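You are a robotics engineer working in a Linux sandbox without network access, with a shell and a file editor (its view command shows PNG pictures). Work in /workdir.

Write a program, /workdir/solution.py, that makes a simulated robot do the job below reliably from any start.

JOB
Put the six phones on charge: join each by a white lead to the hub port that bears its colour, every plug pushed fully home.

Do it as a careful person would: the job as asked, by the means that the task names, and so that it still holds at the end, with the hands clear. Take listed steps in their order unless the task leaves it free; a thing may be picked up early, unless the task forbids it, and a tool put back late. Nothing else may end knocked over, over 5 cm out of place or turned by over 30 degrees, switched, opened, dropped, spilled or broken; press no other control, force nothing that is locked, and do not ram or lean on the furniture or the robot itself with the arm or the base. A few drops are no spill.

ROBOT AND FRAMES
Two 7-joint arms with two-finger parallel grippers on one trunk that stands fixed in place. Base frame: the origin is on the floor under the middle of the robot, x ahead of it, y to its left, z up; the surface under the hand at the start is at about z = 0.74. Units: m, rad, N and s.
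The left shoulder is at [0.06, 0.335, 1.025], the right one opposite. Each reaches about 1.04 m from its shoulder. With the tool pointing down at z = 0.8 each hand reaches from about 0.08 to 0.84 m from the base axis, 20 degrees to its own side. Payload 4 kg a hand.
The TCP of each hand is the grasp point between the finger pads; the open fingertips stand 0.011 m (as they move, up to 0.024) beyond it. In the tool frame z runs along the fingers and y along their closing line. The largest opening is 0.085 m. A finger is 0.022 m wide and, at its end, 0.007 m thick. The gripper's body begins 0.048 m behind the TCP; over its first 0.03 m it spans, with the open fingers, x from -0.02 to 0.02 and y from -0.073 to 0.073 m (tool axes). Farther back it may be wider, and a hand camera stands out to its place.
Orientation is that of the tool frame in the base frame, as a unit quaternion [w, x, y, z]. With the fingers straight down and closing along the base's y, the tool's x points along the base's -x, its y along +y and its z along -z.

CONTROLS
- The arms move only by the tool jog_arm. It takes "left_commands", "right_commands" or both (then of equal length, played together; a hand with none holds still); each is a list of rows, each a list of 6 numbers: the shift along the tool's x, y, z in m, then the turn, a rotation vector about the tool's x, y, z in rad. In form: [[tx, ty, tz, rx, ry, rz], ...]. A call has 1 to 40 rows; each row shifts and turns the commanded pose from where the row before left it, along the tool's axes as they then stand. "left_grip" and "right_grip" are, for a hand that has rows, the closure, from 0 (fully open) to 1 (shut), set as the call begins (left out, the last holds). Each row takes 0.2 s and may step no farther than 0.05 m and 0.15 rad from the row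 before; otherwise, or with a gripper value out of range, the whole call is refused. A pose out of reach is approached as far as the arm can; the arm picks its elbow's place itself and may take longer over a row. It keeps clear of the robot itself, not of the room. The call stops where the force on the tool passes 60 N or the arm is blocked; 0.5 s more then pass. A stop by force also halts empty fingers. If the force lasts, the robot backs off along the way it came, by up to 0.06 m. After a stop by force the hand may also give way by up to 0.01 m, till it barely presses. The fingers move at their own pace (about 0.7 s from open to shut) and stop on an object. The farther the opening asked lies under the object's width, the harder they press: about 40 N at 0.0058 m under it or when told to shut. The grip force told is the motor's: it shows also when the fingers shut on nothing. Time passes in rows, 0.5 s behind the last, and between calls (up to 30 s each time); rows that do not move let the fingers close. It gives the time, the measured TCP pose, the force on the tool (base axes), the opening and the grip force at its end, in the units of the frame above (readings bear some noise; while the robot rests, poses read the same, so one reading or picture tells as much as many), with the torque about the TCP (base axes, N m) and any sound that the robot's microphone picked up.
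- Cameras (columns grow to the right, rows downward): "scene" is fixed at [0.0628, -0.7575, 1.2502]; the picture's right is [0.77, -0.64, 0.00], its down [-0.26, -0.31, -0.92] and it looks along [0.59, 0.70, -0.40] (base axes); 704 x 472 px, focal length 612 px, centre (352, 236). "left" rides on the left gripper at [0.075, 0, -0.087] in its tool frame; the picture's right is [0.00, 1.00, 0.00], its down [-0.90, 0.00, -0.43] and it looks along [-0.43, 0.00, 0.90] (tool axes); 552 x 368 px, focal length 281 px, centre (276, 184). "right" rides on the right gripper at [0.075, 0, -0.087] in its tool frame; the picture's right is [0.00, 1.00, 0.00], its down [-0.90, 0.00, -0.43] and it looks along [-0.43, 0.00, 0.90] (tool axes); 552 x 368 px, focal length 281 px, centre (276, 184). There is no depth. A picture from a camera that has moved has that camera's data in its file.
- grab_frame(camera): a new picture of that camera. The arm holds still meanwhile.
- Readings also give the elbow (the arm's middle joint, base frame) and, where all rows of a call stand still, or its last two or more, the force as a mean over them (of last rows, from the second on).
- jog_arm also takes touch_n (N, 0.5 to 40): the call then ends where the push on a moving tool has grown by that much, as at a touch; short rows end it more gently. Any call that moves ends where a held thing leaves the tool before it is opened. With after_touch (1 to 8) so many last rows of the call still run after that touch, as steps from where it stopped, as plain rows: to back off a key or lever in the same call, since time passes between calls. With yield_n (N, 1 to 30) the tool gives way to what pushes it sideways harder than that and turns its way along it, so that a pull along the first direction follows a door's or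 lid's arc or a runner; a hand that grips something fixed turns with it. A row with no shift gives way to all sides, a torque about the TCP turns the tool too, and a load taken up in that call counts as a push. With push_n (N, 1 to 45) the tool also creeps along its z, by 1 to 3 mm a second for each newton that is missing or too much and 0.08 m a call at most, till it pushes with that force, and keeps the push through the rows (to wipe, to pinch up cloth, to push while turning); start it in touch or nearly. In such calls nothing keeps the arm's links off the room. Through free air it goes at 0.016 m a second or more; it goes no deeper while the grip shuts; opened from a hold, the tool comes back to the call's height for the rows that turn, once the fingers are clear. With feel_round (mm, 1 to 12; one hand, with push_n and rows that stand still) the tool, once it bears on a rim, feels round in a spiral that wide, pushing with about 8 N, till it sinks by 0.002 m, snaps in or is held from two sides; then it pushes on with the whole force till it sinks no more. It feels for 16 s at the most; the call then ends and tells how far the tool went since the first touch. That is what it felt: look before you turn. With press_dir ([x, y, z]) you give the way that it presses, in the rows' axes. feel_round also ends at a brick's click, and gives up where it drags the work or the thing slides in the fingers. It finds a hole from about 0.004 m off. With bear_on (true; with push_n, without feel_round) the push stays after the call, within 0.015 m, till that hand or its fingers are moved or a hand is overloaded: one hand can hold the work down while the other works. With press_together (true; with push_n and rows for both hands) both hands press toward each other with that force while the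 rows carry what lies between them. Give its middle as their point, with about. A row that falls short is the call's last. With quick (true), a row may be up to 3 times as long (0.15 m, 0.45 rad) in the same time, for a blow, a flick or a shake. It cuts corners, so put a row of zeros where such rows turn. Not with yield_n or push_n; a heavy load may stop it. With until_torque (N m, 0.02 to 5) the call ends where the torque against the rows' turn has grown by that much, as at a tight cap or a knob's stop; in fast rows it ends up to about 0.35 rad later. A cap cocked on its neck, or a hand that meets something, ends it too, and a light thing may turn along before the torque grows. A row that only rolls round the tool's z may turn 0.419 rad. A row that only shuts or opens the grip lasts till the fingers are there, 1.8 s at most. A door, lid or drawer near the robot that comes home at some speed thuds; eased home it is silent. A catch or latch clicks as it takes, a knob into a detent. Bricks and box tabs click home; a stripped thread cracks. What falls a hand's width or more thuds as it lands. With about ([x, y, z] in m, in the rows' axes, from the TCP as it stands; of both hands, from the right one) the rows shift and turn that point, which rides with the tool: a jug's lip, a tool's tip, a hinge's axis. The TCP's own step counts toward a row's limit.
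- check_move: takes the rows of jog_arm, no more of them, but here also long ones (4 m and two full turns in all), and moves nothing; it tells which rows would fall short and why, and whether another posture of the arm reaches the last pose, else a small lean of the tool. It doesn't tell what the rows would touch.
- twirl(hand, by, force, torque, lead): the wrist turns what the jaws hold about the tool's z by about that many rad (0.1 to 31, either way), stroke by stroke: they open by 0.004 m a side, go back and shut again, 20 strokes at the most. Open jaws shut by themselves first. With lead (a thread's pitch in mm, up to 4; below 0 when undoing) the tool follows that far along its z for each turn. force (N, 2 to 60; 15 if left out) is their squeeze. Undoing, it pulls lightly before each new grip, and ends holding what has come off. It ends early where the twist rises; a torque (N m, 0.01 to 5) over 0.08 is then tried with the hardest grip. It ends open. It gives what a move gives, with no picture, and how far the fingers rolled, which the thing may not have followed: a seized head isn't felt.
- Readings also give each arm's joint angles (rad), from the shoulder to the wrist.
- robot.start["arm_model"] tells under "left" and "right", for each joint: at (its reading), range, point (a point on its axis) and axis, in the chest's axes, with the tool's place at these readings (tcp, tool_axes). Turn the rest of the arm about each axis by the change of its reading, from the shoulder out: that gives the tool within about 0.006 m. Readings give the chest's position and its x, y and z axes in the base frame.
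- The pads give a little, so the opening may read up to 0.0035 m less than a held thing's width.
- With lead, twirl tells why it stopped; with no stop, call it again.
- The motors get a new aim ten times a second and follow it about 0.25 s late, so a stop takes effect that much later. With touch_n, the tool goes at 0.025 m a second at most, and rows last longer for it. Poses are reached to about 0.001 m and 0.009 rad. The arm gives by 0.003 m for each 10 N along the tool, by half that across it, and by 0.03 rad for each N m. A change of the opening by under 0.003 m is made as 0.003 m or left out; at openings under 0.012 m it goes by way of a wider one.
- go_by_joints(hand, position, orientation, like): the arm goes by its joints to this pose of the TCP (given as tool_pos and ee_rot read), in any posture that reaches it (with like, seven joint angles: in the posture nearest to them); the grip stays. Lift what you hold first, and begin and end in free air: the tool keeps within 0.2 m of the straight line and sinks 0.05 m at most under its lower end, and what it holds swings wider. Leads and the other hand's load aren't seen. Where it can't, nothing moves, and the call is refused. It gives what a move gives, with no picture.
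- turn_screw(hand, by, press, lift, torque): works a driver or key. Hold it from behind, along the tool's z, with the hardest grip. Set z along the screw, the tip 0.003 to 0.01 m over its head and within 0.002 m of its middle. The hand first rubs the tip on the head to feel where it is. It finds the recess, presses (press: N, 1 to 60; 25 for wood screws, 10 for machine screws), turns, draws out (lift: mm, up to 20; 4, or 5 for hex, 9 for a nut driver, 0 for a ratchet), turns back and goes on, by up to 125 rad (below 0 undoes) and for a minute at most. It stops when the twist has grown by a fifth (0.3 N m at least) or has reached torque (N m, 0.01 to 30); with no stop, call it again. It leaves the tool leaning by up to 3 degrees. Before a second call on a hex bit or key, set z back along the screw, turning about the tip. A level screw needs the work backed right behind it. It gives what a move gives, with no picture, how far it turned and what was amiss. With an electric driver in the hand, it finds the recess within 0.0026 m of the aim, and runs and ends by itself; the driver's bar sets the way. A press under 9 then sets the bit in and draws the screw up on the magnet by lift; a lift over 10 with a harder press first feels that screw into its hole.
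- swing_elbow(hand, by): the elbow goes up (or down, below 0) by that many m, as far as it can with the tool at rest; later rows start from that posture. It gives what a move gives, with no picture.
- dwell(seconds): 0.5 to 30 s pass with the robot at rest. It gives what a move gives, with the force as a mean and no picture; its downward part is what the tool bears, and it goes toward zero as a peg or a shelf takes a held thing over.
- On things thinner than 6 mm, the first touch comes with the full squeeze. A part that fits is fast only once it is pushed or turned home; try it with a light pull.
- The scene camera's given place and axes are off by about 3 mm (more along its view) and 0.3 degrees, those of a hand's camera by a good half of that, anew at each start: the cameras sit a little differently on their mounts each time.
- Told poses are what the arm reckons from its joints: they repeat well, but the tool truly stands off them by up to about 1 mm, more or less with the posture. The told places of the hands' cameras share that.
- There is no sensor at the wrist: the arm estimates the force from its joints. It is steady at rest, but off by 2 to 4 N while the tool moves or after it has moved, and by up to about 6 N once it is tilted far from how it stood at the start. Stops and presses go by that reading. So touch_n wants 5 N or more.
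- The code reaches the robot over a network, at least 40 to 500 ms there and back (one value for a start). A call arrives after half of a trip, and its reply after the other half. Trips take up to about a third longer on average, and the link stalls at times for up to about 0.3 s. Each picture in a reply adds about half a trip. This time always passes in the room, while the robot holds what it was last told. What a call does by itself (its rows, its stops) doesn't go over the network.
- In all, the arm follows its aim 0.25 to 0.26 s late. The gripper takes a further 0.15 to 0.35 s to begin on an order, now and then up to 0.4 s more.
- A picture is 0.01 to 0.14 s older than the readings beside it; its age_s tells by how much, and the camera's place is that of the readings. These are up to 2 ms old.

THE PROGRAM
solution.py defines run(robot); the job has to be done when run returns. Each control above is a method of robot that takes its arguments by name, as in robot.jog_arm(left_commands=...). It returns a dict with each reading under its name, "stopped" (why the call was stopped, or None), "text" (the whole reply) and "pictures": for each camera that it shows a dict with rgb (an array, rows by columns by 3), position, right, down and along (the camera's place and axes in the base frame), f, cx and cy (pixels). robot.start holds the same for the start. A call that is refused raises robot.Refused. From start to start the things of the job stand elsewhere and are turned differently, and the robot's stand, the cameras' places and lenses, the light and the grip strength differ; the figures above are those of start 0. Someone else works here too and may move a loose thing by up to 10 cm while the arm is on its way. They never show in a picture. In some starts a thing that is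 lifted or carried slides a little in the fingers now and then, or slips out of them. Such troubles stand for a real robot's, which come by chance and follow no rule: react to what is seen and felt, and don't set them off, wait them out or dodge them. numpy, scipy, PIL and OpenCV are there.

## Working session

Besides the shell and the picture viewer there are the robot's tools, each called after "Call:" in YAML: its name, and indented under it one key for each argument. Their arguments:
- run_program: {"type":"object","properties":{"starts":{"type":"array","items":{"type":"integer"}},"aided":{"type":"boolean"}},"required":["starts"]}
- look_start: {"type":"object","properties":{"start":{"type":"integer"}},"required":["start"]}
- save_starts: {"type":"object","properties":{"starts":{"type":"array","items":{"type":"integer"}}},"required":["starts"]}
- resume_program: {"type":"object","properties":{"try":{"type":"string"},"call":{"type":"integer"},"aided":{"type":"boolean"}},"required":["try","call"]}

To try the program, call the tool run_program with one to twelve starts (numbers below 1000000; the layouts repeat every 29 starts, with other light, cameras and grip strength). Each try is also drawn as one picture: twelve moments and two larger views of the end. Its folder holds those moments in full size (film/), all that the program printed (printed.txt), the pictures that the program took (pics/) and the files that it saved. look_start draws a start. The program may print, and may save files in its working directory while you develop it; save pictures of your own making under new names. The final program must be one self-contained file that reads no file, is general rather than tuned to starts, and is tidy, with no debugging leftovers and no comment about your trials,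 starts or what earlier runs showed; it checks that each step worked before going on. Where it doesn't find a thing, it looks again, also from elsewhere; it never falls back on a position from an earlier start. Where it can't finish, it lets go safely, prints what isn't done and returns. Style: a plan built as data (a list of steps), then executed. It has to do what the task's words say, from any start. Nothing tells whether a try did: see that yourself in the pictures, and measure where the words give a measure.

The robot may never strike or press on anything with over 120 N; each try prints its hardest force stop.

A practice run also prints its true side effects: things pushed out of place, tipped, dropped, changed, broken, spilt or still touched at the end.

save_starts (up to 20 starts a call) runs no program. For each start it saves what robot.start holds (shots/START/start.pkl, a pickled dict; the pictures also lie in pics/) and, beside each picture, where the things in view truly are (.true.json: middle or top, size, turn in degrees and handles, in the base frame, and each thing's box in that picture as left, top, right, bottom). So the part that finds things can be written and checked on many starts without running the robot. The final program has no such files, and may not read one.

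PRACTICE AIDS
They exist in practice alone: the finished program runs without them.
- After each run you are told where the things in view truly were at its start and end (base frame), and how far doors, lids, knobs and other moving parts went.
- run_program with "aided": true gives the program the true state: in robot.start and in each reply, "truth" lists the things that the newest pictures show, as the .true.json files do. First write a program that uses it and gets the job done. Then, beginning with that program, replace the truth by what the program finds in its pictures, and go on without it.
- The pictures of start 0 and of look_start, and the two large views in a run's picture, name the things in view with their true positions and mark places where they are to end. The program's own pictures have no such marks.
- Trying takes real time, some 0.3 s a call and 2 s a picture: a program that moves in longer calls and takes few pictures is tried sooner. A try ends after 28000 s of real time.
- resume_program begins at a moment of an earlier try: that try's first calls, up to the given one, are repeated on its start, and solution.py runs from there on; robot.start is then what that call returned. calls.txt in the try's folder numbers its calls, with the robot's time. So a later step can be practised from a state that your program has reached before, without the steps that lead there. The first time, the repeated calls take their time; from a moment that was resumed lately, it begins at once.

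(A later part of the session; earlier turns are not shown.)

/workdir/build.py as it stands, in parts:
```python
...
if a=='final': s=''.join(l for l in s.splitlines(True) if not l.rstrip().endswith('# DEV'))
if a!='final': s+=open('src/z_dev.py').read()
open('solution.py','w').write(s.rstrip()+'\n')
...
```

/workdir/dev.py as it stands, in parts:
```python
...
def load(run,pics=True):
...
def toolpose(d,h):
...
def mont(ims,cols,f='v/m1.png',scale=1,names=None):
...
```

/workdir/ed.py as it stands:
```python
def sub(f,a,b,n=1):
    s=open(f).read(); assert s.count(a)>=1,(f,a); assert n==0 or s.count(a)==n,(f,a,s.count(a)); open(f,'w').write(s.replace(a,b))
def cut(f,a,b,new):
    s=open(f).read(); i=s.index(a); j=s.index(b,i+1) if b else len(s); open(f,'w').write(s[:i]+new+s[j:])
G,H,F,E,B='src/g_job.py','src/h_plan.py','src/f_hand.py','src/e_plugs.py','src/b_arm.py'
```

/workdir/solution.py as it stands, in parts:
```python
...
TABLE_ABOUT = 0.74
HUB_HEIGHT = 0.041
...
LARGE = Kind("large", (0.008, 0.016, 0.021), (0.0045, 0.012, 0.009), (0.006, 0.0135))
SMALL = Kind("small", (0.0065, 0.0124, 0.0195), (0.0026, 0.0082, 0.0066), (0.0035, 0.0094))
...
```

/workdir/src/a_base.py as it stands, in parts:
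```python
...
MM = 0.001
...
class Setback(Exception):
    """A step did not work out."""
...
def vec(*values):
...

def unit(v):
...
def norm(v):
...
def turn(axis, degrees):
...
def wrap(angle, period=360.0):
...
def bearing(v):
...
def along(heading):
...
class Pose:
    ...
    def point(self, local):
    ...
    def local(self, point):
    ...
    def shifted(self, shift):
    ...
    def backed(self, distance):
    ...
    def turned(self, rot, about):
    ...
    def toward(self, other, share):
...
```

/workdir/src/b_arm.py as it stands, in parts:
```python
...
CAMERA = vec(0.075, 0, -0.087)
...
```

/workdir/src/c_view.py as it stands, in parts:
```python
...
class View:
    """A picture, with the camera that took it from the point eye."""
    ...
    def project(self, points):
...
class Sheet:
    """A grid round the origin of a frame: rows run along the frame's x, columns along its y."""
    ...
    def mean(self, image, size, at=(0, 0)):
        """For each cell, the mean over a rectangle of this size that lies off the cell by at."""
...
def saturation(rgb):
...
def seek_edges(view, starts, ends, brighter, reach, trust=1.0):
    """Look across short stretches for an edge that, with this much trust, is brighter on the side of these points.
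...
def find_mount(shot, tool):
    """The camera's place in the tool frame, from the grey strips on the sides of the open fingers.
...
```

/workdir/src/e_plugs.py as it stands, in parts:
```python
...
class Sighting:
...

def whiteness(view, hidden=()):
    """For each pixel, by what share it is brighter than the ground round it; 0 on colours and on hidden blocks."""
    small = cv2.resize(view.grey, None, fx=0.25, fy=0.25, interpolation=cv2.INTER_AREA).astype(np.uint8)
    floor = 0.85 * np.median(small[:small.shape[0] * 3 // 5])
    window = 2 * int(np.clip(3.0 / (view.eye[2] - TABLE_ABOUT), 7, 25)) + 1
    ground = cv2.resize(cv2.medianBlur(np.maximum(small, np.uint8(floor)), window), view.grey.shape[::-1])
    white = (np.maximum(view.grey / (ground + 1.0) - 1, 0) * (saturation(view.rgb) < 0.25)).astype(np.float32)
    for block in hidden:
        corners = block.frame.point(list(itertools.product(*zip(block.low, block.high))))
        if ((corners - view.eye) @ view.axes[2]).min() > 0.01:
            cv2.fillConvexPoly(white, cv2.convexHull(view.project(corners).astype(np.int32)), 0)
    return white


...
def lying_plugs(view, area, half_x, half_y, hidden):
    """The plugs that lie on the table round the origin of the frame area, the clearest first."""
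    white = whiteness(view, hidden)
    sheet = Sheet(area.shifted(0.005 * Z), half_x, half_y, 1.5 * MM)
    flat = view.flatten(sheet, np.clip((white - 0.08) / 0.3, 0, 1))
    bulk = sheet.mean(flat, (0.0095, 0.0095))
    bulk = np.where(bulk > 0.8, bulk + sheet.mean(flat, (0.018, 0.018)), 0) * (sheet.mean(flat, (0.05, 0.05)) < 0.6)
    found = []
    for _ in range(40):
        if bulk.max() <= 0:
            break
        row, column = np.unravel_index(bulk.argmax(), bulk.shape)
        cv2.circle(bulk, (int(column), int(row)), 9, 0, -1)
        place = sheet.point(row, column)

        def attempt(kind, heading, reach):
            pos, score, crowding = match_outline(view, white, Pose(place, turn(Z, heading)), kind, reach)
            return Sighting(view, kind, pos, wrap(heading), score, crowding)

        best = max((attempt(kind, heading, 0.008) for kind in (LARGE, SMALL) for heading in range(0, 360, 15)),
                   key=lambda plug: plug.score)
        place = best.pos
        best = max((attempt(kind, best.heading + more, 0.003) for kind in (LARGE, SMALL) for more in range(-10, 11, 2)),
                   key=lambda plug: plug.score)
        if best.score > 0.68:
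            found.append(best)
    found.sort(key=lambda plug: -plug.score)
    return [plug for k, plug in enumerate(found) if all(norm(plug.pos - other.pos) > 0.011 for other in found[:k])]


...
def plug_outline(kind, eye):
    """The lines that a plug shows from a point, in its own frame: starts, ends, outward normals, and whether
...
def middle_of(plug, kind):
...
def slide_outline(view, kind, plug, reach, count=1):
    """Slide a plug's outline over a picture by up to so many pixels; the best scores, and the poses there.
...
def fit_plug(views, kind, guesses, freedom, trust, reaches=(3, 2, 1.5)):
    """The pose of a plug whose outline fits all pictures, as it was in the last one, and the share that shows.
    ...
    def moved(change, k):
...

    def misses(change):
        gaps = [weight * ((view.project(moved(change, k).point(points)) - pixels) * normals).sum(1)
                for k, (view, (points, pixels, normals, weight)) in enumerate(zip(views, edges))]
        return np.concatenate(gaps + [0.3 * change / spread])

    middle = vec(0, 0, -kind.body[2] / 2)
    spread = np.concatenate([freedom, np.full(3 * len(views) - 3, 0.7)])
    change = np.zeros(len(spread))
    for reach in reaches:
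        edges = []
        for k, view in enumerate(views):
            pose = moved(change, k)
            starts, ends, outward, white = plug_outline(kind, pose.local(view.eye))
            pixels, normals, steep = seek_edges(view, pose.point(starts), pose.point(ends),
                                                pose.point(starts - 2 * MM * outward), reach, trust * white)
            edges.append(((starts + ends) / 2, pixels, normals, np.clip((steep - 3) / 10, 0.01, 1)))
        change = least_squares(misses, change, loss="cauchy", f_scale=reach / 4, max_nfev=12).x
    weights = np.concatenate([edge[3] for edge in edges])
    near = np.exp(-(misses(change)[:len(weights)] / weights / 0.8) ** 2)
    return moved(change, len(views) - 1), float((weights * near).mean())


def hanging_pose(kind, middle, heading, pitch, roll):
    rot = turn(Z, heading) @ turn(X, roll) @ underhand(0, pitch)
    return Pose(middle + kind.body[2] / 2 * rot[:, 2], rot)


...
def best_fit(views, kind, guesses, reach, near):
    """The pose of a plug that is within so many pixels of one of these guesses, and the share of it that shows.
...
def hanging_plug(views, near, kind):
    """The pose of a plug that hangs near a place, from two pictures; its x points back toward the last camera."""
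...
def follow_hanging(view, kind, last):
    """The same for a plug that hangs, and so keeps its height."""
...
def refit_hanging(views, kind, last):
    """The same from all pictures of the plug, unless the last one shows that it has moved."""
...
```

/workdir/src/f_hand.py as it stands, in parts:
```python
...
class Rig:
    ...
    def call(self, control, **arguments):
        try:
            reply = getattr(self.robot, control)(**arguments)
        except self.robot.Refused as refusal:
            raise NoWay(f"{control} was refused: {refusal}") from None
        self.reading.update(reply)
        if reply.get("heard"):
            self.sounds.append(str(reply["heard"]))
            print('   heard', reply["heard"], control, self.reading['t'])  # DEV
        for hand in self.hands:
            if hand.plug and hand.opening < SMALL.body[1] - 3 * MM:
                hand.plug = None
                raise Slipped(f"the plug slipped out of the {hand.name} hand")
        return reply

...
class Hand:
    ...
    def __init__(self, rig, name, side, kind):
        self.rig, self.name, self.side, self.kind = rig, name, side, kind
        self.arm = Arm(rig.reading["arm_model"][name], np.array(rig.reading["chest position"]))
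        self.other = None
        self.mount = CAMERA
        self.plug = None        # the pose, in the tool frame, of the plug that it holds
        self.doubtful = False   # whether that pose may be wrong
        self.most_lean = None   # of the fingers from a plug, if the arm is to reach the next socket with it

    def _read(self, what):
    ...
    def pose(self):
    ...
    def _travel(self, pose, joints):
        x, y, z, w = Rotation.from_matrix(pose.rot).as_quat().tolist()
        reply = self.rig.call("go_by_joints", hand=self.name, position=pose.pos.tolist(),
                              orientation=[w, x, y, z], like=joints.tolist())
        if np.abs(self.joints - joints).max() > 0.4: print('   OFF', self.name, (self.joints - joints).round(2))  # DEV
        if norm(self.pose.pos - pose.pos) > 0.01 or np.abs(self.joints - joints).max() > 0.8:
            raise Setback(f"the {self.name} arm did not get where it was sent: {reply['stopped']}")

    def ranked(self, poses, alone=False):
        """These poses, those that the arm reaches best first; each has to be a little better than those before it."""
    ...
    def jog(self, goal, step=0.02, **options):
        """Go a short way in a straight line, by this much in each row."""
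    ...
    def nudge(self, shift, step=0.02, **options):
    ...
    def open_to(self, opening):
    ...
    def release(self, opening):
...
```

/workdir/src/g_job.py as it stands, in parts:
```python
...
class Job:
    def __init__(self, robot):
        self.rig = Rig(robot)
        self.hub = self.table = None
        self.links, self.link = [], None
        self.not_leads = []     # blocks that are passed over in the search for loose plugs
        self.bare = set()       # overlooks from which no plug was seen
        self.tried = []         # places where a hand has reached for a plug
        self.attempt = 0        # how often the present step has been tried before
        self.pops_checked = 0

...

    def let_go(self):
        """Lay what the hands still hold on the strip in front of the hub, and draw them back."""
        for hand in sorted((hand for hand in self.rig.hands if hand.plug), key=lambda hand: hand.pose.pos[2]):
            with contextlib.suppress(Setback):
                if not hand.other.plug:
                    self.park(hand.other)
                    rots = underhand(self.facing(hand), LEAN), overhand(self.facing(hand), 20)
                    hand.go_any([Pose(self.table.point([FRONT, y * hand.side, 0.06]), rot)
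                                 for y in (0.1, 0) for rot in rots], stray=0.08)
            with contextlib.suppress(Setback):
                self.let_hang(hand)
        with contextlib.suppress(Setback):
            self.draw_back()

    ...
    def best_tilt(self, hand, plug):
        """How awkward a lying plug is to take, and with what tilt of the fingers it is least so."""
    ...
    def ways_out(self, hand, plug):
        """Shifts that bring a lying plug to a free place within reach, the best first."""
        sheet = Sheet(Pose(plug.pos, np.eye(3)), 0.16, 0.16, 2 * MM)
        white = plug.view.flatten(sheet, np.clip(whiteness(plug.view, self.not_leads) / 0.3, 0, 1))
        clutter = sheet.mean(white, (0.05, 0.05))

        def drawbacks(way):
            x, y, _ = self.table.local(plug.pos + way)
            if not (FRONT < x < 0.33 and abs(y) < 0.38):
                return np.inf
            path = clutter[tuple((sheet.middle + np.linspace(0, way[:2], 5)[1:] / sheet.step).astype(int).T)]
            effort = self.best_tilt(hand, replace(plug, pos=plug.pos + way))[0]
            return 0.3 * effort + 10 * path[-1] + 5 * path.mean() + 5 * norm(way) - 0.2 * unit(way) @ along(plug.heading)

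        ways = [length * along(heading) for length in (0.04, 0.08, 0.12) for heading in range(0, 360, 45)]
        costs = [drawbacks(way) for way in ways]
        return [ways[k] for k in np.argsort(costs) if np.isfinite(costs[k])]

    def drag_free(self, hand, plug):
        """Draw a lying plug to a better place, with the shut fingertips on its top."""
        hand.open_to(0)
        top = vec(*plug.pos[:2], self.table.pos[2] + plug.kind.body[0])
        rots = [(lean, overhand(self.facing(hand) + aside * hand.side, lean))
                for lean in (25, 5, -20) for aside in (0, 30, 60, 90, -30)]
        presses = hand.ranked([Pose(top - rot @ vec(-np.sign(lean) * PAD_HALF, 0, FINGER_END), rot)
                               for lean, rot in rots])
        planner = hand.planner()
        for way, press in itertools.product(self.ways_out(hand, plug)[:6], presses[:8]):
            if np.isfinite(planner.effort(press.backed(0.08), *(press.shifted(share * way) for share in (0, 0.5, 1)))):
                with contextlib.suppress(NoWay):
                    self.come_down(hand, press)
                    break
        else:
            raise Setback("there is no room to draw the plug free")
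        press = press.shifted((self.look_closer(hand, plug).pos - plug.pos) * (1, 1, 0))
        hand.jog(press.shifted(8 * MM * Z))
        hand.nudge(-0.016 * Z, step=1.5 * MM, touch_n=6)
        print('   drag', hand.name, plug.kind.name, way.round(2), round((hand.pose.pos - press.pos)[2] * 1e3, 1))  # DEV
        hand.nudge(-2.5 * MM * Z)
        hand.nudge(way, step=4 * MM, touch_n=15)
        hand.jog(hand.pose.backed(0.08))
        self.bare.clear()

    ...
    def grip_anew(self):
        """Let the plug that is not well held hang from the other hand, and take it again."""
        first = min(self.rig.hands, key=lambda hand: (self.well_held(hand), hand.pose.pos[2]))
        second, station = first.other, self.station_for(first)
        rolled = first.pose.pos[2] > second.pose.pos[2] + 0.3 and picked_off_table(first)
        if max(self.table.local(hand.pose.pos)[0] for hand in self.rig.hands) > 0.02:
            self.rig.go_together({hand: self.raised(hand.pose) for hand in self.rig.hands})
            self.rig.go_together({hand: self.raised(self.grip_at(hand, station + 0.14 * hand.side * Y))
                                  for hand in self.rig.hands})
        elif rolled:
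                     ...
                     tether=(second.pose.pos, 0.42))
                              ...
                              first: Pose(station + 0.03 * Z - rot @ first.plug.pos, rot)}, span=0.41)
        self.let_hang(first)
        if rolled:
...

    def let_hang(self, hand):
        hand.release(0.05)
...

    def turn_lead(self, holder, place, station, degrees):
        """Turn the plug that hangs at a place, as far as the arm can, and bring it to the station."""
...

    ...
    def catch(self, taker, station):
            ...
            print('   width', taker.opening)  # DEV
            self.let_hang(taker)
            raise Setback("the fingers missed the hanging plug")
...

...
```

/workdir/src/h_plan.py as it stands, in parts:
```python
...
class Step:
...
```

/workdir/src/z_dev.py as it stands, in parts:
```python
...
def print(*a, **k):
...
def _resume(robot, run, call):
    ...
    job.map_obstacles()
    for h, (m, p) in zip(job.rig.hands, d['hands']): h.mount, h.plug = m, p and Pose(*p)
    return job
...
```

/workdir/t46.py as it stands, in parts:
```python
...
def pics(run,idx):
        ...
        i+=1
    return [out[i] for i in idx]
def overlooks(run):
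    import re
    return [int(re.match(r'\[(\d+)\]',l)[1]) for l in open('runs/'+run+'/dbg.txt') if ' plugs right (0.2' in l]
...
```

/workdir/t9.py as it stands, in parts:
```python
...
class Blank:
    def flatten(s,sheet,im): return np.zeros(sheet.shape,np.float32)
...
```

View /workdir/v/m1.png

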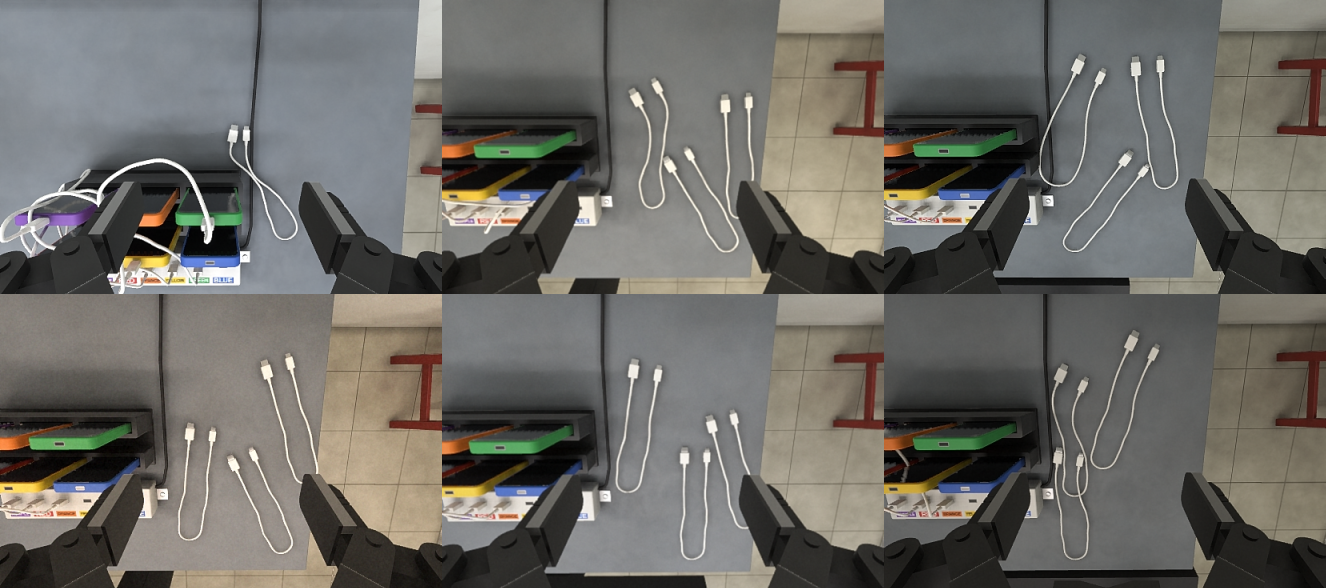

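```bash
cd /workdir && export OMP_NUM_THREADS=1 OPENBLAS_NUM_THREADS=1 && python3 - <<'EOF'
from ed import *
cut(E,'def whiteness','    for block in hidden','''def relief(view):
    """For each pixel, by what share it is brighter than the table round it."""
    small = cv2.resize(view.grey, None, fx=0.25, fy=0.25, interpolation=cv2.INTER_AREA).astype(np.uint8)
    floor = 0.85 * np.median(small[:small.shape[0] * 3 // 5])
    window = 2 * int(np.clip(3.0 / (view.eye[2] - TABLE_ABOUT), 7, 25)) + 1
    ground = cv2.resize(cv2.medianBlur(np.maximum(small, np.uint8(floor)), window), view.grey.shape[::-1])
    return (view.grey / (ground + 1.0) - 1).astype(np.float32)


def darkness(view):
    """1 on black things such as the hub's mains cable, 0 on the table and its shadows."""
    return np.clip((-0.3 - relief(view)) / 0.2, 0, 1)


def whiteness(view, hidden):
    """The same as the relief on white things; 0 on the table, on colours and on hidden blocks."""
    white = np.maximum(relief(view), 0) * (saturation(view.rgb) < 0.25)
''')
sub(E,'''    white = whiteness(view, hidden)
    sheet = Sheet(area''','''    white, dark = whiteness(view, hidden), darkness(view)
    sheet = Sheet(area''')
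sub(E,'''        if best.score > 0.68:
            found.append(best)
''','''        if best.score > 0.68:
            beside = Sheet(Pose(best.pos, turn(Z, best.heading)), 0.012, best.kind.body[1] / 2 + 0.013, MM)
            found.append(replace(best, crowding=best.crowding + 3 * float(view.flatten(beside, dark).mean())))
''')
sub(G,'''        clutter = sheet.mean(white, (0.05, 0.05))
''','''        dark = plug.view.flatten(sheet, darkness(plug.view))
        clutter, barrier = sheet.mean(white + dark, (0.05, 0.05)), sheet.mean(dark, (0.006, 0.006))
        in_vain = [unit(way) for place, way in self.drags if norm(plug.pos - place) < 0.025]
''')
sub(G,'''            path = clutter[tuple((sheet.middle + np.linspace(0, way[:2], 5)[1:] / sheet.step).astype(int).T)]
            effort = self.best_tilt(hand, replace(plug, pos=plug.pos + way))[0]
            return 0.3 * effort + 10 * path[-1] + 5 * path.mean() + 5 * norm(way) - 0.2 * unit(way) @ along(plug.heading)
''','''            path = tuple((sheet.middle + np.linspace(0, way[:2], 31)[1:] / sheet.step).astype(int).T)
            effort = self.best_tilt(hand, replace(plug, pos=plug.pos + way))[0]
            return (0.3 * effort + 10 * clutter[path][-1] + 5 * clutter[path].mean() + 4 * barrier[path].max()
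                    + 5 * norm(way) - 0.2 * unit(way) @ along(plug.heading)
                    + 3 * sum(unit(way) @ other > 0.6 for other in in_vain))
''')
sub(G,'''        hand.nudge(way, step=4 * MM, touch_n=15)
''','''        self.drags.append((plug.pos, way))
        hand.nudge(way, step=4 * MM, touch_n=15)
''')
sub(G,'''        self.attempt = 0  ''','''        self.drags = []         # places from which a plug was drawn away, and by what shift
        self.attempt = 0  ''')
# slips
sub(F,'''            if hand.plug and hand.opening < SMALL.body[1] - 3 * MM:
                hand.plug = None
''','''            if hand.plug and hand.opening < hand.held_width - 2.5 * MM:
                hand.plug, hand.slipped = None, True
''')
sub(F,'''        self.doubtful = False   # whether that pose may be wrong
''','''        self.held_width = 0     # of that plug between the fingers
        self.doubtful = False   # whether that pose may be wrong
        self.slipped = False    # whether the fingers have shut as a plug left them
''')
sub(F,'''        self.doubtful = False
        if abs(self.opening - kind.body[1]) < 1.5 * MM:
''','''        self.held_width, self.doubtful = self.opening, False
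        if abs(self.opening - kind.body[1]) < 1.5 * MM:
''')
sub(F,'''        self.plug = None
        self.open_to(opening)
''','''        self.plug, self.slipped = None, False
        self.open_to(opening)

    def let_hang(self, opening=0.05):
        self.release(opening)
        self.jog(self.pose.backed(0.06).shifted(0.03 * Z))
''')
cut(G,'    def let_hang','    def turn_lead','')
s=open(G).read().replace('self.let_hang(hand)','hand.let_hang()').replace('self.let_hang(first)','first.let_hang()').replace('self.let_hang(taker)','taker.let_hang()');open(G,'w').write(s)
sub(G,'''    def let_go(self):''','''    def free_cord(self):
        """Open fingers that have lost their plug, since they may have shut on its cord."""
        next(hand for hand in self.rig.hands if hand.slipped).let_hang(0.03)

    def let_go(self):''')
sub(H,'''    return [
        Step("find the hub''','''    return [
        Step("free the cord after a slip", lambda: not any(hand.slipped for hand in job.rig.hands), job.free_cord),
        Step("find the hub''')
sub(F,'''        x, y, z, w = Rotation.from_matrix(pose.rot).as_quat().tolist()
''','''        start, (x, y, z, w) = self.pose, Rotation.from_matrix(pose.rot).as_quat().tolist()
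''')
sub(F,'''.max() > 0.8:
            raise Setback(''','''.max() > 0.8:
            if norm(self.force) > 10:
                self.jog(self.pose.toward(start, min(1, 0.08 / (norm(start.pos - self.pose.pos) + MM))))
            raise Setback(''')
sub('src/z_dev.py',"h.mount, h.plug = m, p and Pose(*p)","h.mount, h.plug, h.held_width = m, p and Pose(*p), h.opening")
EOF
grep -n "let_hang" src/*.py | head -20
cat > t47.py <<'EOF'
from t46 import *
import mock
run='026_start29'
f=open(f'runs/{run}/state.pkl','rb');n,d=pickle.load(f);hub=Pose(*d['hub']);table=hub.shifted(-HUB_HEIGHT*Z)
ims=[]
for v in pics(run,[891,895,957])+[pics('026_start45',overlooks('026_start45')[:1])[0]]:
    P=lying_plugs(v,table.shifted(vec(.2,-.2,0)),.22,.27,[])
    print([(p.kind.name,table.local(p.pos)[:2].round(3),round(p.score,2),round(p.crowding,2)) for p in P])
    ims.append(255*darkness(v))
mont(ims,2,scale=.7)
EOF
python3 t47.py
```

```text
src/f_hand.py:204:    def let_hang(self, opening=0.05):
src/g_job.py:162:        next(hand for hand in self.rig.hands if hand.slipped).let_hang(0.03)
src/g_job.py:174:                hand.let_hang()
src/g_job.py:360:        hand.let_hang()
src/g_job.py:421:        first.let_hang()
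src/g_job.py:488:            taker.let_hang()
src/g_job.py:509:            taker.let_hang()
[('small', array([ 0.226, -0.146]), 0.93, 1.14), ('large', array([ 0.224, -0.122]), 0.92, 0.54), ('small', array([-0.006, -0.115]), 0.79, 0.97), ('small', array([-0.011, -0.017]), 0.73, 1.33), ('large', array([0.095, 0.05 ]), 0.72, 1.03), ('large', array([0.091, 0.066]), 0.71, 0.95)]
[('large', array([ 0.224, -0.122]), 0.94, 0.54), ('small', array([ 0.226, -0.146]), 0.93, 1.08), ('small', array([ 0.034, -0.076]), 0.73, 2.0), ('large', array([ 0.342, -0.448]), 0.68, 0.22)]
[('large', array([ 0.225, -0.13 ]), 0.88, 0.98), ('small', array([ 0.226, -0.147]), 0.82, 1.54), ('large', array([-0.005, -0.114]), 0.76, 0.94), ('large', array([0.094, 0.052]), 0.72, 1.01), ('small', array([-0.007,  0.016]), 0.69, 1.0)]
[('large', array([ 0.042, -0.224]), 0.96, 0.11), ('small', array([ 0.063, -0.261]), 0.96, 0.07), ('large', array([-0.019, -0.349]), 0.95, 0.05), ('small', array([-0.007, -0.389]), 0.94, 0.01)]
```

```bash
cd /workdir && awk '/port 3: take its other/{p=1} /port 3: plug it into the hub/{c++} p&&c<2' runs/026_start34/dbg.txt | grep -v "  push " | head -60 | cut -c1-150; echo; awk '/port 6: take its other/{p=1} p' runs/026_start19/dbg.txt | grep -v "  push " | head -50 | cut -c1-150
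```

```text
[400] > port 3: take its other plug 868.8
[418]    hang right [14.  1. 18.] ypr [ -9.  -1. -45.]
[418]     far 0.89 err [ 0.5  3.8 -4.2] yaw 5 tilt 45/45
[420]     near 0.87 err [-0.1  0.4  0.1] yaw 5 tilt 45/45
[422]     near 0.84 err [0.1 1.8 0.1] yaw 5 tilt 45/45
[424]     held 0.77 err [-0.2  1.9 -0.1] yaw 6 tilt 45/45 moved [-0.1 -0.1 -0.1] grip [ 1.7  0.1 -4. ] lean 35
[424] > port 3: hold both plugs tip first 929.1
[449]    hang left [ -5. -30.  18.] ypr [-58.   0.  23.]
[449]     far 0.87 err [-1.3  0.2  0.7] yaw -1 tilt 23/25
[449]    presenting anew -58 -10 [-0.005 -0.03   0.018]
[456]    hang left [ 2.  5. -1.] ypr [-12.  -0.  24.]
[456]     far 0.86 err [-0.7  0.5  0.8] yaw -4 tilt 24/25
[458]     near 0.82 err [-4.4 -6.  -3.4] yaw -3 tilt 25/25
[460]     near 0.71 err [ -5.  -10.2  -3.5] yaw -3 tilt 26/25
[460]    pushed 4.3
[462]     near 0.69 err [ -6.  -14.7  -3.4] yaw -3 tilt 26/25
[462]    pushed 8.9
[464]     held 0.42 err [ -5.7 -13.8  -3.9] yaw -1 tilt 25/25 moved [ 1.4 -0.7  0.7] grip [ 8.3  0.7 -4.7] lean 42
[464] > port 3: plug it into the phone 1014.1
[480]     held 0.73 err [ 1.7 -0.2 -0.6] yaw 1 tilt 0/1 moved [0.2 0.2 0.1] grip [ 1.6 -0.1 -4.1] lean 35
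[482]     held 0.73 err [ 1.8 -0.1 -1.2] yaw 1 tilt 0/1 moved [-0.1  0.  -0. ] grip [ 1.6 -0.1 -4.1] lean 35
[482]    hole [ 0.4 -0.7 -0. ]
[484]    touch [ 1.1 -0.1 -0.6] [-0.3 -0.4 -0.9] True
[487]     held 0.74 err [ 1.4 -0.1 -0.9] yaw 1 tilt 0/0 moved [ 0.1 -0.1  0. ] grip [ 1.6 -0.  -4.2] lean 35
[487]    aim [ 0.2 -0.3  0. ] 0.39
[497]    heard snap jog_arm 1065.6
[502] > port 3: plug it into the hub 1071.1
[515]     held 0.43 err [14.2  0.  -5.3] yaw -0 tilt 0/1 moved [-0.3  1.1 -0.2] grip [ 8.4 -0.4 -4.4] lean 42
[517]     held 0.45 err [15.5 -0.2 -2.6] yaw -0 tilt 0/1 moved [-2.4 -0.9 -1.1] grip [ 9.4  0.5 -1.9] lean 42
[517]    hole [ 1.4 -1.4 -0.5]
[519]    touch [-0.2  0.3 -1.4] [ 1.  -2.1  0.4] True
[522]     held 0.45 err [14.  -1.  -5.1] yaw -0 tilt 0/1 moved [ 2.6 -0.1  1.2] grip [ 8.3  0.6 -4.5] lean 42
[522]    aim None 0.12
[524]    touch [-0.1 -0.5 -0.2] [-0.6 -3.4 -0.3] True
[527]     held 0.28 err [16.1  0.8 -1.3] yaw -0 tilt 0/1 moved [-3.6  0.6 -1.8] grip [ 9.8  0.  -0.8] lean 42
[527]    aim [1.8 0.6 0. ] 0.45
[529]    touch [-0.5 -0.9  0.3] [-1.1 -1.8 -1.2] True
[532]     held 0.41 err [15.6  1.  -2. ] yaw -0 tilt 0/1 moved [0.8 0.4 0.4] grip [ 9.5 -0.4 -1.7] lean 42
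[532]    aim None 0.03
[540]     held 0.49 err [13.9 -0.8 -5.5] yaw -0 tilt 1/1 moved [ 3.  -1.1  1.4] grip [ 8.2  0.7 -4.7] lean 42
[540]    aim None 0.05
[542]    touch [ 0.   0.5 -0.2] [-0.4 -2.9  0.9] True
[545]     held 0.32 err [16.  -0.3 -1. ] yaw -0 tilt 0/1 moved [-3.4  0.1 -1.7] grip [ 9.7  0.6 -1.2] lean 42
[545]    aim [ 1.7 -0.3  0. ] 0.45
[547]    touch [-0.2 -0.5  0. ] [ 0.1 -1.9  1.1] True
[550]     held 0.4 err [15.5 -0.7 -2.7] yaw -0 tilt 0/1 moved [ 0.6 -0.   0.3] grip [ 9.4  0.6 -1.8] lean 42
[550]    aim [-0.5 -0.   0. ] 0.36
[562]     held 0.46 err [15.2  1.5 -2.7] yaw -0 tilt 0/1 moved [-0.1  0.8 -0. ] grip [ 9.4 -0.2 -1.7] lean 42
[562]    aim [-0.5  0.8  0. ] 0.33
[574]     held 0.4 err [14.7 -0.4 -2.7] yaw 0 tilt 0/1 moved [ 0. -1.  0.] grip [ 9.4  0.9 -1.8] lean 42
[574]    aim [-0.5 -0.7  0. ] 0.17
[586]     held 0.5 err [14.2 -1.1 -5.3] yaw -1 tilt 0/1 moved [ 2.5 -0.   1.2] grip [ 8.3  0.9 -4.4] lean 42
[586]    aim [ 1.1 -0.1  0. ] 0.27
[588]    touch [0.3 0.2 0. ] [-0.3 -2.9 -0.4] True
[591]     held 0.42 err [16.   0.8 -2.6] yaw -0 tilt 0/1 moved [-2.5  1.  -1.2] grip [ 9.4 -0.1 -1.8] lean 42
[591]    aim [-0.5  0.2  0. ] 0.44
[593]    touch [-0.1 -0.2 -0.2] [ 0.2 -1.5  0.2] True
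[596]     held 0.47 err [14.1 -0.7 -4.6] yaw -0 tilt 0/1 moved [ 2.5 -1.   1.2] grip [ 8.4  0.9 -4.3] lean 42
[596]    aim None 0.1
[598]    touch [-0.2 -0.3  0.1] [ 0.2 -1.8  1.7] True

[803] > port 6: take its other plug 1647.6
[821]    unseen 0.47 (array([19.,  3., 15.]), -165.0, 40)
[821] port 6: take its other plug: the hanging plug was not seen
[821] > port 6: take its other plug 1691.9
[831]    hang left [13. -4. 17.] ypr [ 9. -6. 39.]
[831]     far 0.81 err [ 0.6 -2.2 -0.4] yaw -6 tilt 39/40
[833]     near 0.76 err [ 1.  -0.3  1. ] yaw -6 tilt 40/40
[835]     near 0.68 err [1.1 1.5 1. ] yaw -6 tilt 40/40
[837]     held 0.56 err [0.9 1.6 1.5] yaw -5 tilt 40/40 moved [ 0.1 -0.   0.1] grip [-1.3  0.  -3.6] lean 35
[837] > port 6: hold both plugs tip first 1749.6
[868]    hang right [-7. 29. 18.] ypr [ 52.   1. -25.]
[868]     far 0.86 err [0.7 0.7 0.3] yaw -1 tilt 25/26
[868]    presenting anew 52 10 [-0.007  0.029  0.018]
[875]    hang right [ 5.  0. -1.] ypr [ 14.  -1. -25.]
[875]     far 0.89 err [ 0.5 -0.3 -0.2] yaw 3 tilt 25/26
[877]     near 0.83 err [-7.3 12.2 -7.8] yaw 3 tilt 25/26
[879]     near 0.54 err [-7.9 16.8 -7.8] yaw 3 tilt 25/26
[879]    pushed 4.6
[881]     near 0.43 err [-7.8 22.8 -7.8] yaw 3 tilt 25/26
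[881]    pushed 10.4
[884]     held 0.36 err [-8.4 22.2 -7.6] yaw 2 tilt 25/25 moved [ 0.2 -0.9  0.1] grip [11.5  0.9 -4. ] lean 42
[886]    straighten 0 42 [0.    0.    0.049] False
[899]    hang right [ 4.  2. 15.] ypr [ 13.  -2. -24.]
[899]     far 0.89 err [ 0.3 -1.  -0. ] yaw 2 tilt 24/26
[901]     near 0.84 err [-6.2  9.7 -6.4] yaw 2 tilt 25/26
[903]     near 0.5 err [-7.  12.9 -6.4] yaw 2 tilt 25/26
[906]     held 0.4 err [-7.3 12.9 -5.9] yaw 1 tilt 26/28 moved [-0.8  1.3 -0.4] grip [ 0.7 -1.3 -3.6] lean 35
[906] > port 6: plug it into the phone 1910.0
[921]     held 0.43 err [13.6  1.5 -7.4] yaw 1 tilt 0/2 moved [ 0.1 -0.   0. ] grip [ 0.7 -1.3 -3.7] lean 35
[925]     held 0.47 err [14.   1.3 -7.5] yaw 1 tilt 1/2 moved [0.1 0.1 0. ] grip [ 0.7 -1.3 -3.7] lean 35
[925]    hole [-2.   0.3  3.3]
[927]    touch [ 0.6  0.3 -8.8] [-0.2  1.5 -0.4] False
[928] port 6: plug it into the phone: the top beside the socket was not felt
[928] > port 6: plug it into the phone 1954.5
[936]     held 0.38 err [13.4  0.3 -8.3] yaw 0 tilt 0/2 moved [ 0.2 -0.2  0.1] grip [ 0.6 -1.1 -3.9] lean 35
[940]     held 0.47 err [14.6 -1.4 -7.6] yaw 0 tilt 0/2 moved [ 0. -2. -0.] grip [ 0.6  0.9 -3.8] lean 35
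[940]    hole [-2.2  0.1  3.1]
[942]    touch [ 0.7 -0.3 -8.3] [0.2 0.5 1.1] False
[943] port 6: plug it into the phone: the top beside the socket was not felt
[943] > port 6: hold both plugs tip first 1980.4
[970]    hang right [-28.  16.  32.] ypr [101. -24. -43.]
[970]     far 0.7 err [-0.1  2.3 -0.5] yaw -0 tilt 48/48
[970]    presenting anew 101 -10 [-0.028  0.016  0.032]
[977]    hang right [1. 0. 2.] ypr [ -4. -26. -43.]
[977]     far 0.82 err [ 0.9 -1.5  1.1] yaw 4 tilt 49/48
[980]     near 0.79 err [ 0.4 -0.8  0.2] yaw 2 tilt 48/48
[982]     near 0.58 err [1.1 7.8 0.2] yaw 2 tilt 48/48
[982]    pushed 7.7
[984]     near 0.71 err [0.5 2.2 0.2] yaw 2 tilt 48/48
[987]     held 0.65 err [ 0.5  2.1 -0.5] yaw 3 tilt 48/48 moved [ 0.6 -0.1  0.3] grip [-0.1  0.1 -4.4] lean 39
```

```bash
cd /workdir && export OMP_NUM_THREADS=1 OPENBLAS_NUM_THREADS=1 && cat t36.py; cat > t48.py <<'EOF'
from t46 import *
def truths(run,idx):
    f=open('runs/'+run+'/log.pkl','rb');st={}
    for i in range(max(idx)+1):
        n,k,r=pickle.load(f)
        if isinstance(r,str): continue
        st.update(r)
        if i in idx:
            h=k['camera'];T=toolpose(st,h)
            c=[x for x in r['truth'] if 'plug' in x['name'] and norm(np.array(x['centre'])-T.pos)<.3 and x['centre'][2]>.76 and x['centre'][0]<T.pos[0]+.07]
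            print(i,h,st['t'],'tcp',T.pos,'other',np.array(st[('left' if h=='right' else 'right')+'_tool_pos']),[(x['name'][:5],x['centre'],x['yaw'],x.get('tilt')) for x in c][:2])
A=[872,875,877,879];B=[453,456,458,460]
truths('026_start19',A+[896,899,901,903]);truths('026_start34',B)
mont([v.rgb for v in pics('026_start19',A[1:])+pics('026_start34',B[1:])],3,scale=.8)
EOF
python3 t48.py
```

```text
from dev import *
V={i:(h,v,st,tr) for i,h,v,st,tr in views('runs/'+sys.argv[1])}
ims=[];names=[]
for i in map(int,sys.argv[2:]):
    h,v,st,tr=V[i];ims.append(v.rgb[120:330,171:381]);names.append(i)
mont(ims,4,scale=1.7,names=names)
872 right 1836.2 tcp [0.2345 0.1065 0.9209] other [0.2966 0.1396 1.2145] [('large', [0.301, 0.141, 1.194], 101.0, 31), ('small', [0.281, 0.162, 0.808], -169.0, 26)]
875 right 1841.9 tcp [0.272  0.0953 0.9207] other [0.2966 0.1396 1.2145] [('large', [0.301, 0.141, 1.194], 101.0, 31), ('small', [0.281, 0.162, 0.808], -169.0, 26)]
877 right 1848.7 tcp [0.3096 0.1393 0.8551] other [0.2965 0.1396 1.2145] [('large', [0.372, 0.055, 0.793], -91.0, 1), ('large', [0.372, 0.013, 0.793], -90.0, 1)]
879 right 1851.6 tcp [0.2823 0.1711 0.8163] other [0.2965 0.1395 1.2145] [('small', [0.281, 0.162, 0.808], -169.0, 26)]
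896 right 1891.5 tcp [0.2351 0.1065 0.9212] other [0.297  0.139  1.2299] [('large', [0.302, 0.14, 1.21], 100.0, 31), ('small', [0.28, 0.164, 0.823], -169.0, 26)]
899 right 1897.2 tcp [0.2721 0.0952 0.9214] other [0.297  0.139  1.2299] [('large', [0.302, 0.14, 1.21], 100.0, 31), ('small', [0.28, 0.164, 0.823], -169.0, 26)]
901 right 1903.8 tcp [0.3073 0.1396 0.87  ] other [0.297  0.139  1.2299] [('large', [0.372, 0.055, 0.793], -91.0, 1), ('large', [0.372, 0.013, 0.793], -90.0, 1)]
903 right 1906.7 tcp [0.2825 0.1704 0.8326] other [0.297  0.139  1.2299] [('small', [0.28, 0.164, 0.823], -169.0, 26)]
453 left 997.5 tcp [ 0.2335 -0.1073  0.9237] other [ 0.2923 -0.1387  1.2186] [('large', [0.278, -0.157, 0.809], -8.0, 25), ('small', [0.297, -0.139, 1.2], 85.0, 29)]
456 left 1003.0 tcp [ 0.2708 -0.0955  0.9235] other [ 0.2924 -0.1386  1.2186] [('large', [0.278, -0.157, 0.809], -8.0, 25), ('small', [0.297, -0.139, 1.2], 85.0, 29)]
458 left 1009.0 tcp [ 0.3038 -0.1334  0.8571] other [ 0.2924 -0.1386  1.2186] [('large', [0.372, 0.105, 0.793], -91.0, 1), ('large', [0.372, 0.062, 0.793], -88.0, 3)]
460 left 1011.3 tcp [ 0.2818 -0.1604  0.823 ] other [ 0.2923 -0.1387  1.2186] [('large', [0.278, -0.157, 0.809], -8.0, 25)]
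```

View /workdir/v/m1.png

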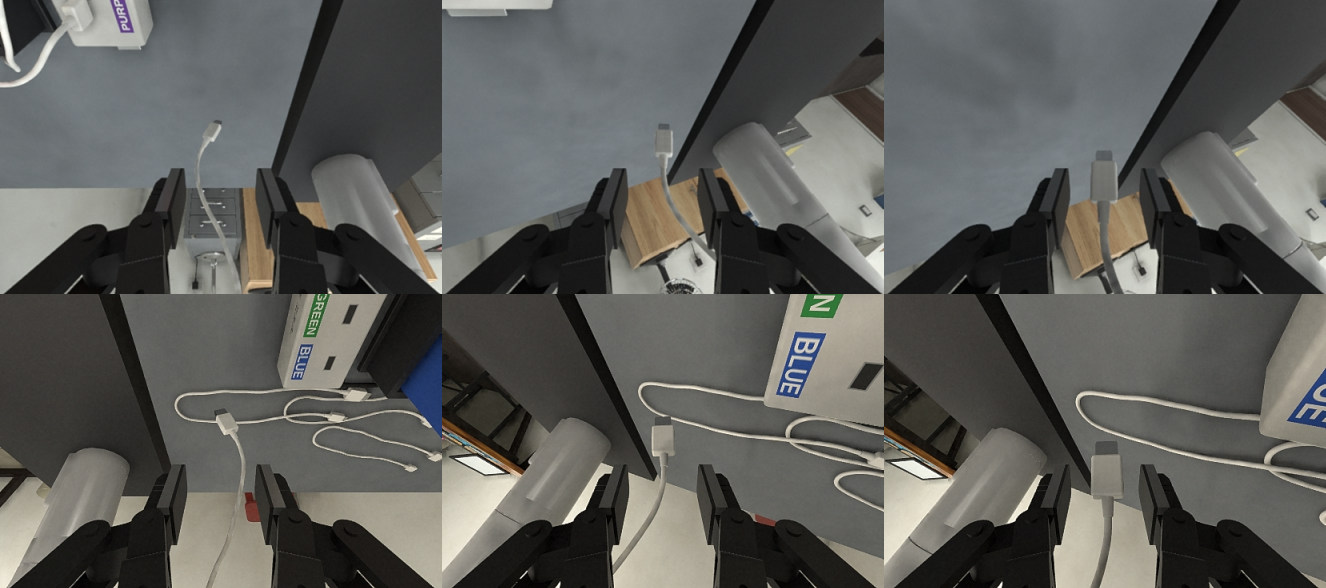

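```bash
cd /workdir && export OMP_NUM_THREADS=1 OPENBLAS_NUM_THREADS=1 && cat > t49.py <<'EOF'
from t46 import *
import dev
for run,idx,kind,c in (('026_start19',[872,875,877],SMALL,vec(.281,.162,.808)),('026_start34',[453,456,458],LARGE,vec(.278,-.157,.809))):
    V=pics(run,idx)
    p=hanging_plug(V[:2],c+vec(0,0,-.01),kind);print('far',(middle_of(p,kind)-c)*1e3,[unit(c-v.eye).round(2) for v in V],[norm(c-v.eye) for v in V])
    print('slide',[(round(s,2),(v.project(q.pos)-v.project(p.pos)).round()) for v in V for s,q in slide_outline(v,kind,p,14)])
    q,s=fit_plug(V,kind,[p]*3,[20]*6,.6);print('direct',(middle_of(q,kind)-c)*1e3,s)
    turns = [Rotation.from_rotvec(p.rot @ np.radians(change)).as_matrix() for change in itertools.product((0, -14, 14), repeat=3)]
    q,s=best_fit(V, kind, [p.turned(rot, middle_of(p, kind)) for rot in turns], 14, p.pos);print('together',(middle_of(q,kind)-c)*1e3,s)
    q,s=follow_hanging(V[-1],kind,p);print('alone',(middle_of(q,kind)-c)*1e3,s)
EOF
python3 t49.py
```

```text
far [-0.0217 -0.4214 -1.3345] [array([ 0.45,  0.59, -0.67]), array([ 0.04,  0.73, -0.68]), array([-0.41,  0.79, -0.45])] [0.2370612120360816, 0.2330509911047332, 0.1596117517633286]
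slide [(0.73, array([1., 0.])), (0.75, array([0., 0.])), (0.72, array([1., 1.]))]
direct [-0.3098 -0.0355 -1.0368] 0.8160713711513039
together [-7.8476 12.1352 -8.9064] 0.8272448428483412
alone [-0.6263  0.5196 -1.3382] 0.7154915948497887
far [-0.8825  0.4986  0.374 ] [array([ 0.45, -0.58, -0.68]), array([ 0.03, -0.72, -0.69]), array([-0.37, -0.81, -0.45])] [0.2349936360217279, 0.23137669416835363, 0.1606382133987121]
slide [(0.76, array([0., 0.])), (0.7, array([0., 0.])), (0.62, array([-1., -0.]))]
direct [-0.3061  1.4383  0.9146] 0.8103377642339405
together [-4.5698 -5.8549 -3.8023] 0.8171062322573723
alone [-0.842   0.4687  0.3184] 0.689638909612863
```

```bash
cd /workdir && export OMP_NUM_THREADS=1 OPENBLAS_NUM_THREADS=1 && cat > mkset.py <<'EOF'
"catches of aided runs: far pair, near views, held view, with truth"
from dev import *
import re
def events(run):
    ev={}
    for l in open(run+'/dbg.txt'):
        m=re.match(r'\[(\d+)\]\s+(far|near|held|unseen) ',l)
        if m: ev.setdefault(int(m[1]),m[2])
    return ev
def extract(run):
    ev=events(run);f=open(run+'/log.pkl','rb');st={};m={};i=-1;out=[];prev={}
    while f.peek(1):
        n,k,r=pickle.load(f);i+=1
        if isinstance(r,str): continue
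        st.update(r)
        if n!='grab_frame': continue
        h=k['camera'];p=r['pictures'][h];T=toolpose(st,h)
        if h not in m and st[h+'_width']>.084:
            x=find_mount(dict(p,rgb=cv2.imdecode(p['rgb'],1)),T)
            if x is not CAMERA: m[h]=x
        kind=LARGE if h=='left' else SMALL
        tr=[x for x in r.get('truth') or [] if x['name'].startswith(kind.name) and x['centre'][2]>.755]
        rec=dict(run=run[5:],i=i,hand=h,shot=p,eye=T.point(m.get(h,CAMERA)),T=(T.pos,T.rot),truth=tr,what=ev.get(i),other=np.array(st[('left' if h=='right' else 'right')+'_tool_pos']))
        if rec['what'] in('far','unseen'): out.append(dict(prev[h],what='far0'))
        if rec['what']: out.append(rec)
        prev[h]=rec
    return out
if __name__=='__main__':
    D=[]
    for run in sorted(glob.glob('runs/'+sys.argv[1]+'_start*')): D+=extract(run)
    pickle.dump(D,open('set'+sys.argv[1]+'.pkl','wb'));print(len(D),{w:sum(d['what']==w for d in D) for w in ('far','unseen','near','held')})
EOF
python3 mkset.py 026; ls -la set026.pkl
cat > t50.py <<'EOF'
from dev import *
D=pickle.load(open('set026.pkl','rb'))
def V(d): return View(dict(d['shot'],rgb=cv2.imdecode(d['shot']['rgb'],1)),d['eye'])
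def station(d):
    T=Pose(*d['T']);eye=T.point(CAMERA);hd=T.rot[:,2]*(1,1,0)
    return eye-.17*(Z-unit(hd))
def tru(d,near):
    T=[x for x in d['truth'] if norm(np.array(x['centre'])-near)<.08]
    return min(T,key=lambda x:norm(np.array(x['centre'])-near)) if T else None
def err(p,kind,x): return (p.point([0,0,-.011])-x['centre'])*1e3
def run(part,parts,tag):
    out=[]
    for k,d in enumerate(D):
        if d['what'] not in('far','unseen') or k%parts!=part: continue
        kind=LARGE if d['hand']=='left' else SMALL;st=station(d);x=tru(d,st+.011*Z)
        if not x: continue
        vs=[V(D[k-1]),V(d)];p=hanging_plug(vs,st,kind);r=dict(id=(d['run'],d['i']),k=k,share=hanging_plug.share,what=d['what'],tilt=x.get('tilt'),yaw=x['yaw'])
        if p:
            r['far']=err(p,kind,x);r['fy']=wrap(bearing(p.rot[:,1])-x['yaw'],180);r['pose']=(p.pos,p.rot)
            if k+1<len(D) and D[k+1]['what']=='near' and tru(D[k+1],p.pos):
                q,s=refit_hanging(vs+[V(D[k+1])],kind,p);x=tru(D[k+1],p.pos);r['near']=err(q,kind,x);r['ns']=s;r['ny']=wrap(bearing(q.rot[:,1])-x['yaw'],180);r['npose']=(q.pos,q.rot)
        out.append(r)
    pickle.dump(out,open(f'/tmp/h_{tag}_{part}.pkl','wb'))
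def show(tag):
    R=sum((pickle.load(open(f,'rb')) for f in sorted(glob.glob(f'/tmp/h_{tag}_?.pkl'))),[])
    for w,y in(('far','fy'),('near','ny')):
        e=np.array([norm(r[w]) for r in R if w in r]);a=np.abs([r[y] for r in R if w in r])
        print(tag,w,len(e),'of',len(R),'pos',np.percentile(e,[50,90,97,100]).round(1),'>3.5:',(e>3.5).sum(),'yaw',np.percentile(a,[50,90,97,100]).round(1))
    return R
if __name__=='__main__':
    if len(sys.argv)>2: run(int(sys.argv[2]),2,sys.argv[1])
    else: show(sys.argv[1])
EOF
time (python3 t50.py old 0 & python3 t50.py old 1; wait); python3 t50.py old
```

```text
1191 {'far': 164, 'unseen': 8, 'near': 267, 'held': 580}
-rw-r--r-- 1 agent agent 331133913 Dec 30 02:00 set026.pkl
old far 141 of 149 pos [1.6 2.9 5.6 6.9] >3.5: 10 yaw [ 1.7  3.6  5.4 37.8]
old near 114 of 149 pos [ 1.2  2.4  5.6 16.3] >3.5: 5 yaw [1.5 3.3 4.7 9.1]
real	7m17.353s
user	13m4.959s
sys	0m0.875s
```

```bash
cd /workdir && export OMP_NUM_THREADS=1 OPENBLAS_NUM_THREADS=1 && python3 - <<'EOF'
from ed import *
cut(E,'''    def misses(change):
        gaps = [weight''','def hanging_pose','''    def misses(change):
        return np.concatenate([weight * ((view.project(moved(change, k).point(points)) - pixels) * normals).sum(1)
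                               for k, (view, (points, pixels, normals, weight)) in enumerate(zip(views, edges))])

    def costs(change):
        gaps = misses(change) * 4 / reach
        return np.concatenate([reach / 4 * np.sign(gaps) * np.sqrt(np.log1p(gaps ** 2)), 0.3 * change / spread])

    middle = vec(0, 0, -kind.body[2] / 2)
    spread = np.concatenate([freedom, np.full(3 * len(views) - 3, 0.7)])
    change = np.zeros(len(spread))
    for reach in reaches:
        edges = []
        for k, view in enumerate(views):
            pose = moved(change, k)
            starts, ends, outward, white = plug_outline(kind, pose.local(view.eye))
            pixels, normals, steep = seek_edges(view, pose.point(starts), pose.point(ends),
                                                pose.point(starts - 2 * MM * outward), reach, trust * white)
            edges.append(((starts + ends) / 2, pixels, normals, np.clip((steep - 3) / 10, 0.01, 1)))
        change = least_squares(costs, change, max_nfev=12).x
    weights = np.concatenate([edge[3] for edge in edges])
    near = np.exp(-(misses(change) / weights / 0.8) ** 2)
    return moved(change, len(views) - 1), float((weights * near).mean())


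''')
EOF
time (python3 t50.py q 0 & python3 t50.py q 1; wait); python3 t50.py q
```

```text
q far 138 of 149 pos [ 1.5  2.5  3.  17.5] >3.5: 3 yaw [1.7 3.3 5.1 7.7]
q near 112 of 149 pos [ 1.1  2.2  2.7 12.7] >3.5: 2 yaw [1.3 2.9 4.  5.1]
real	7m39.252s
user	13m49.992s
sys	0m0.775s
```

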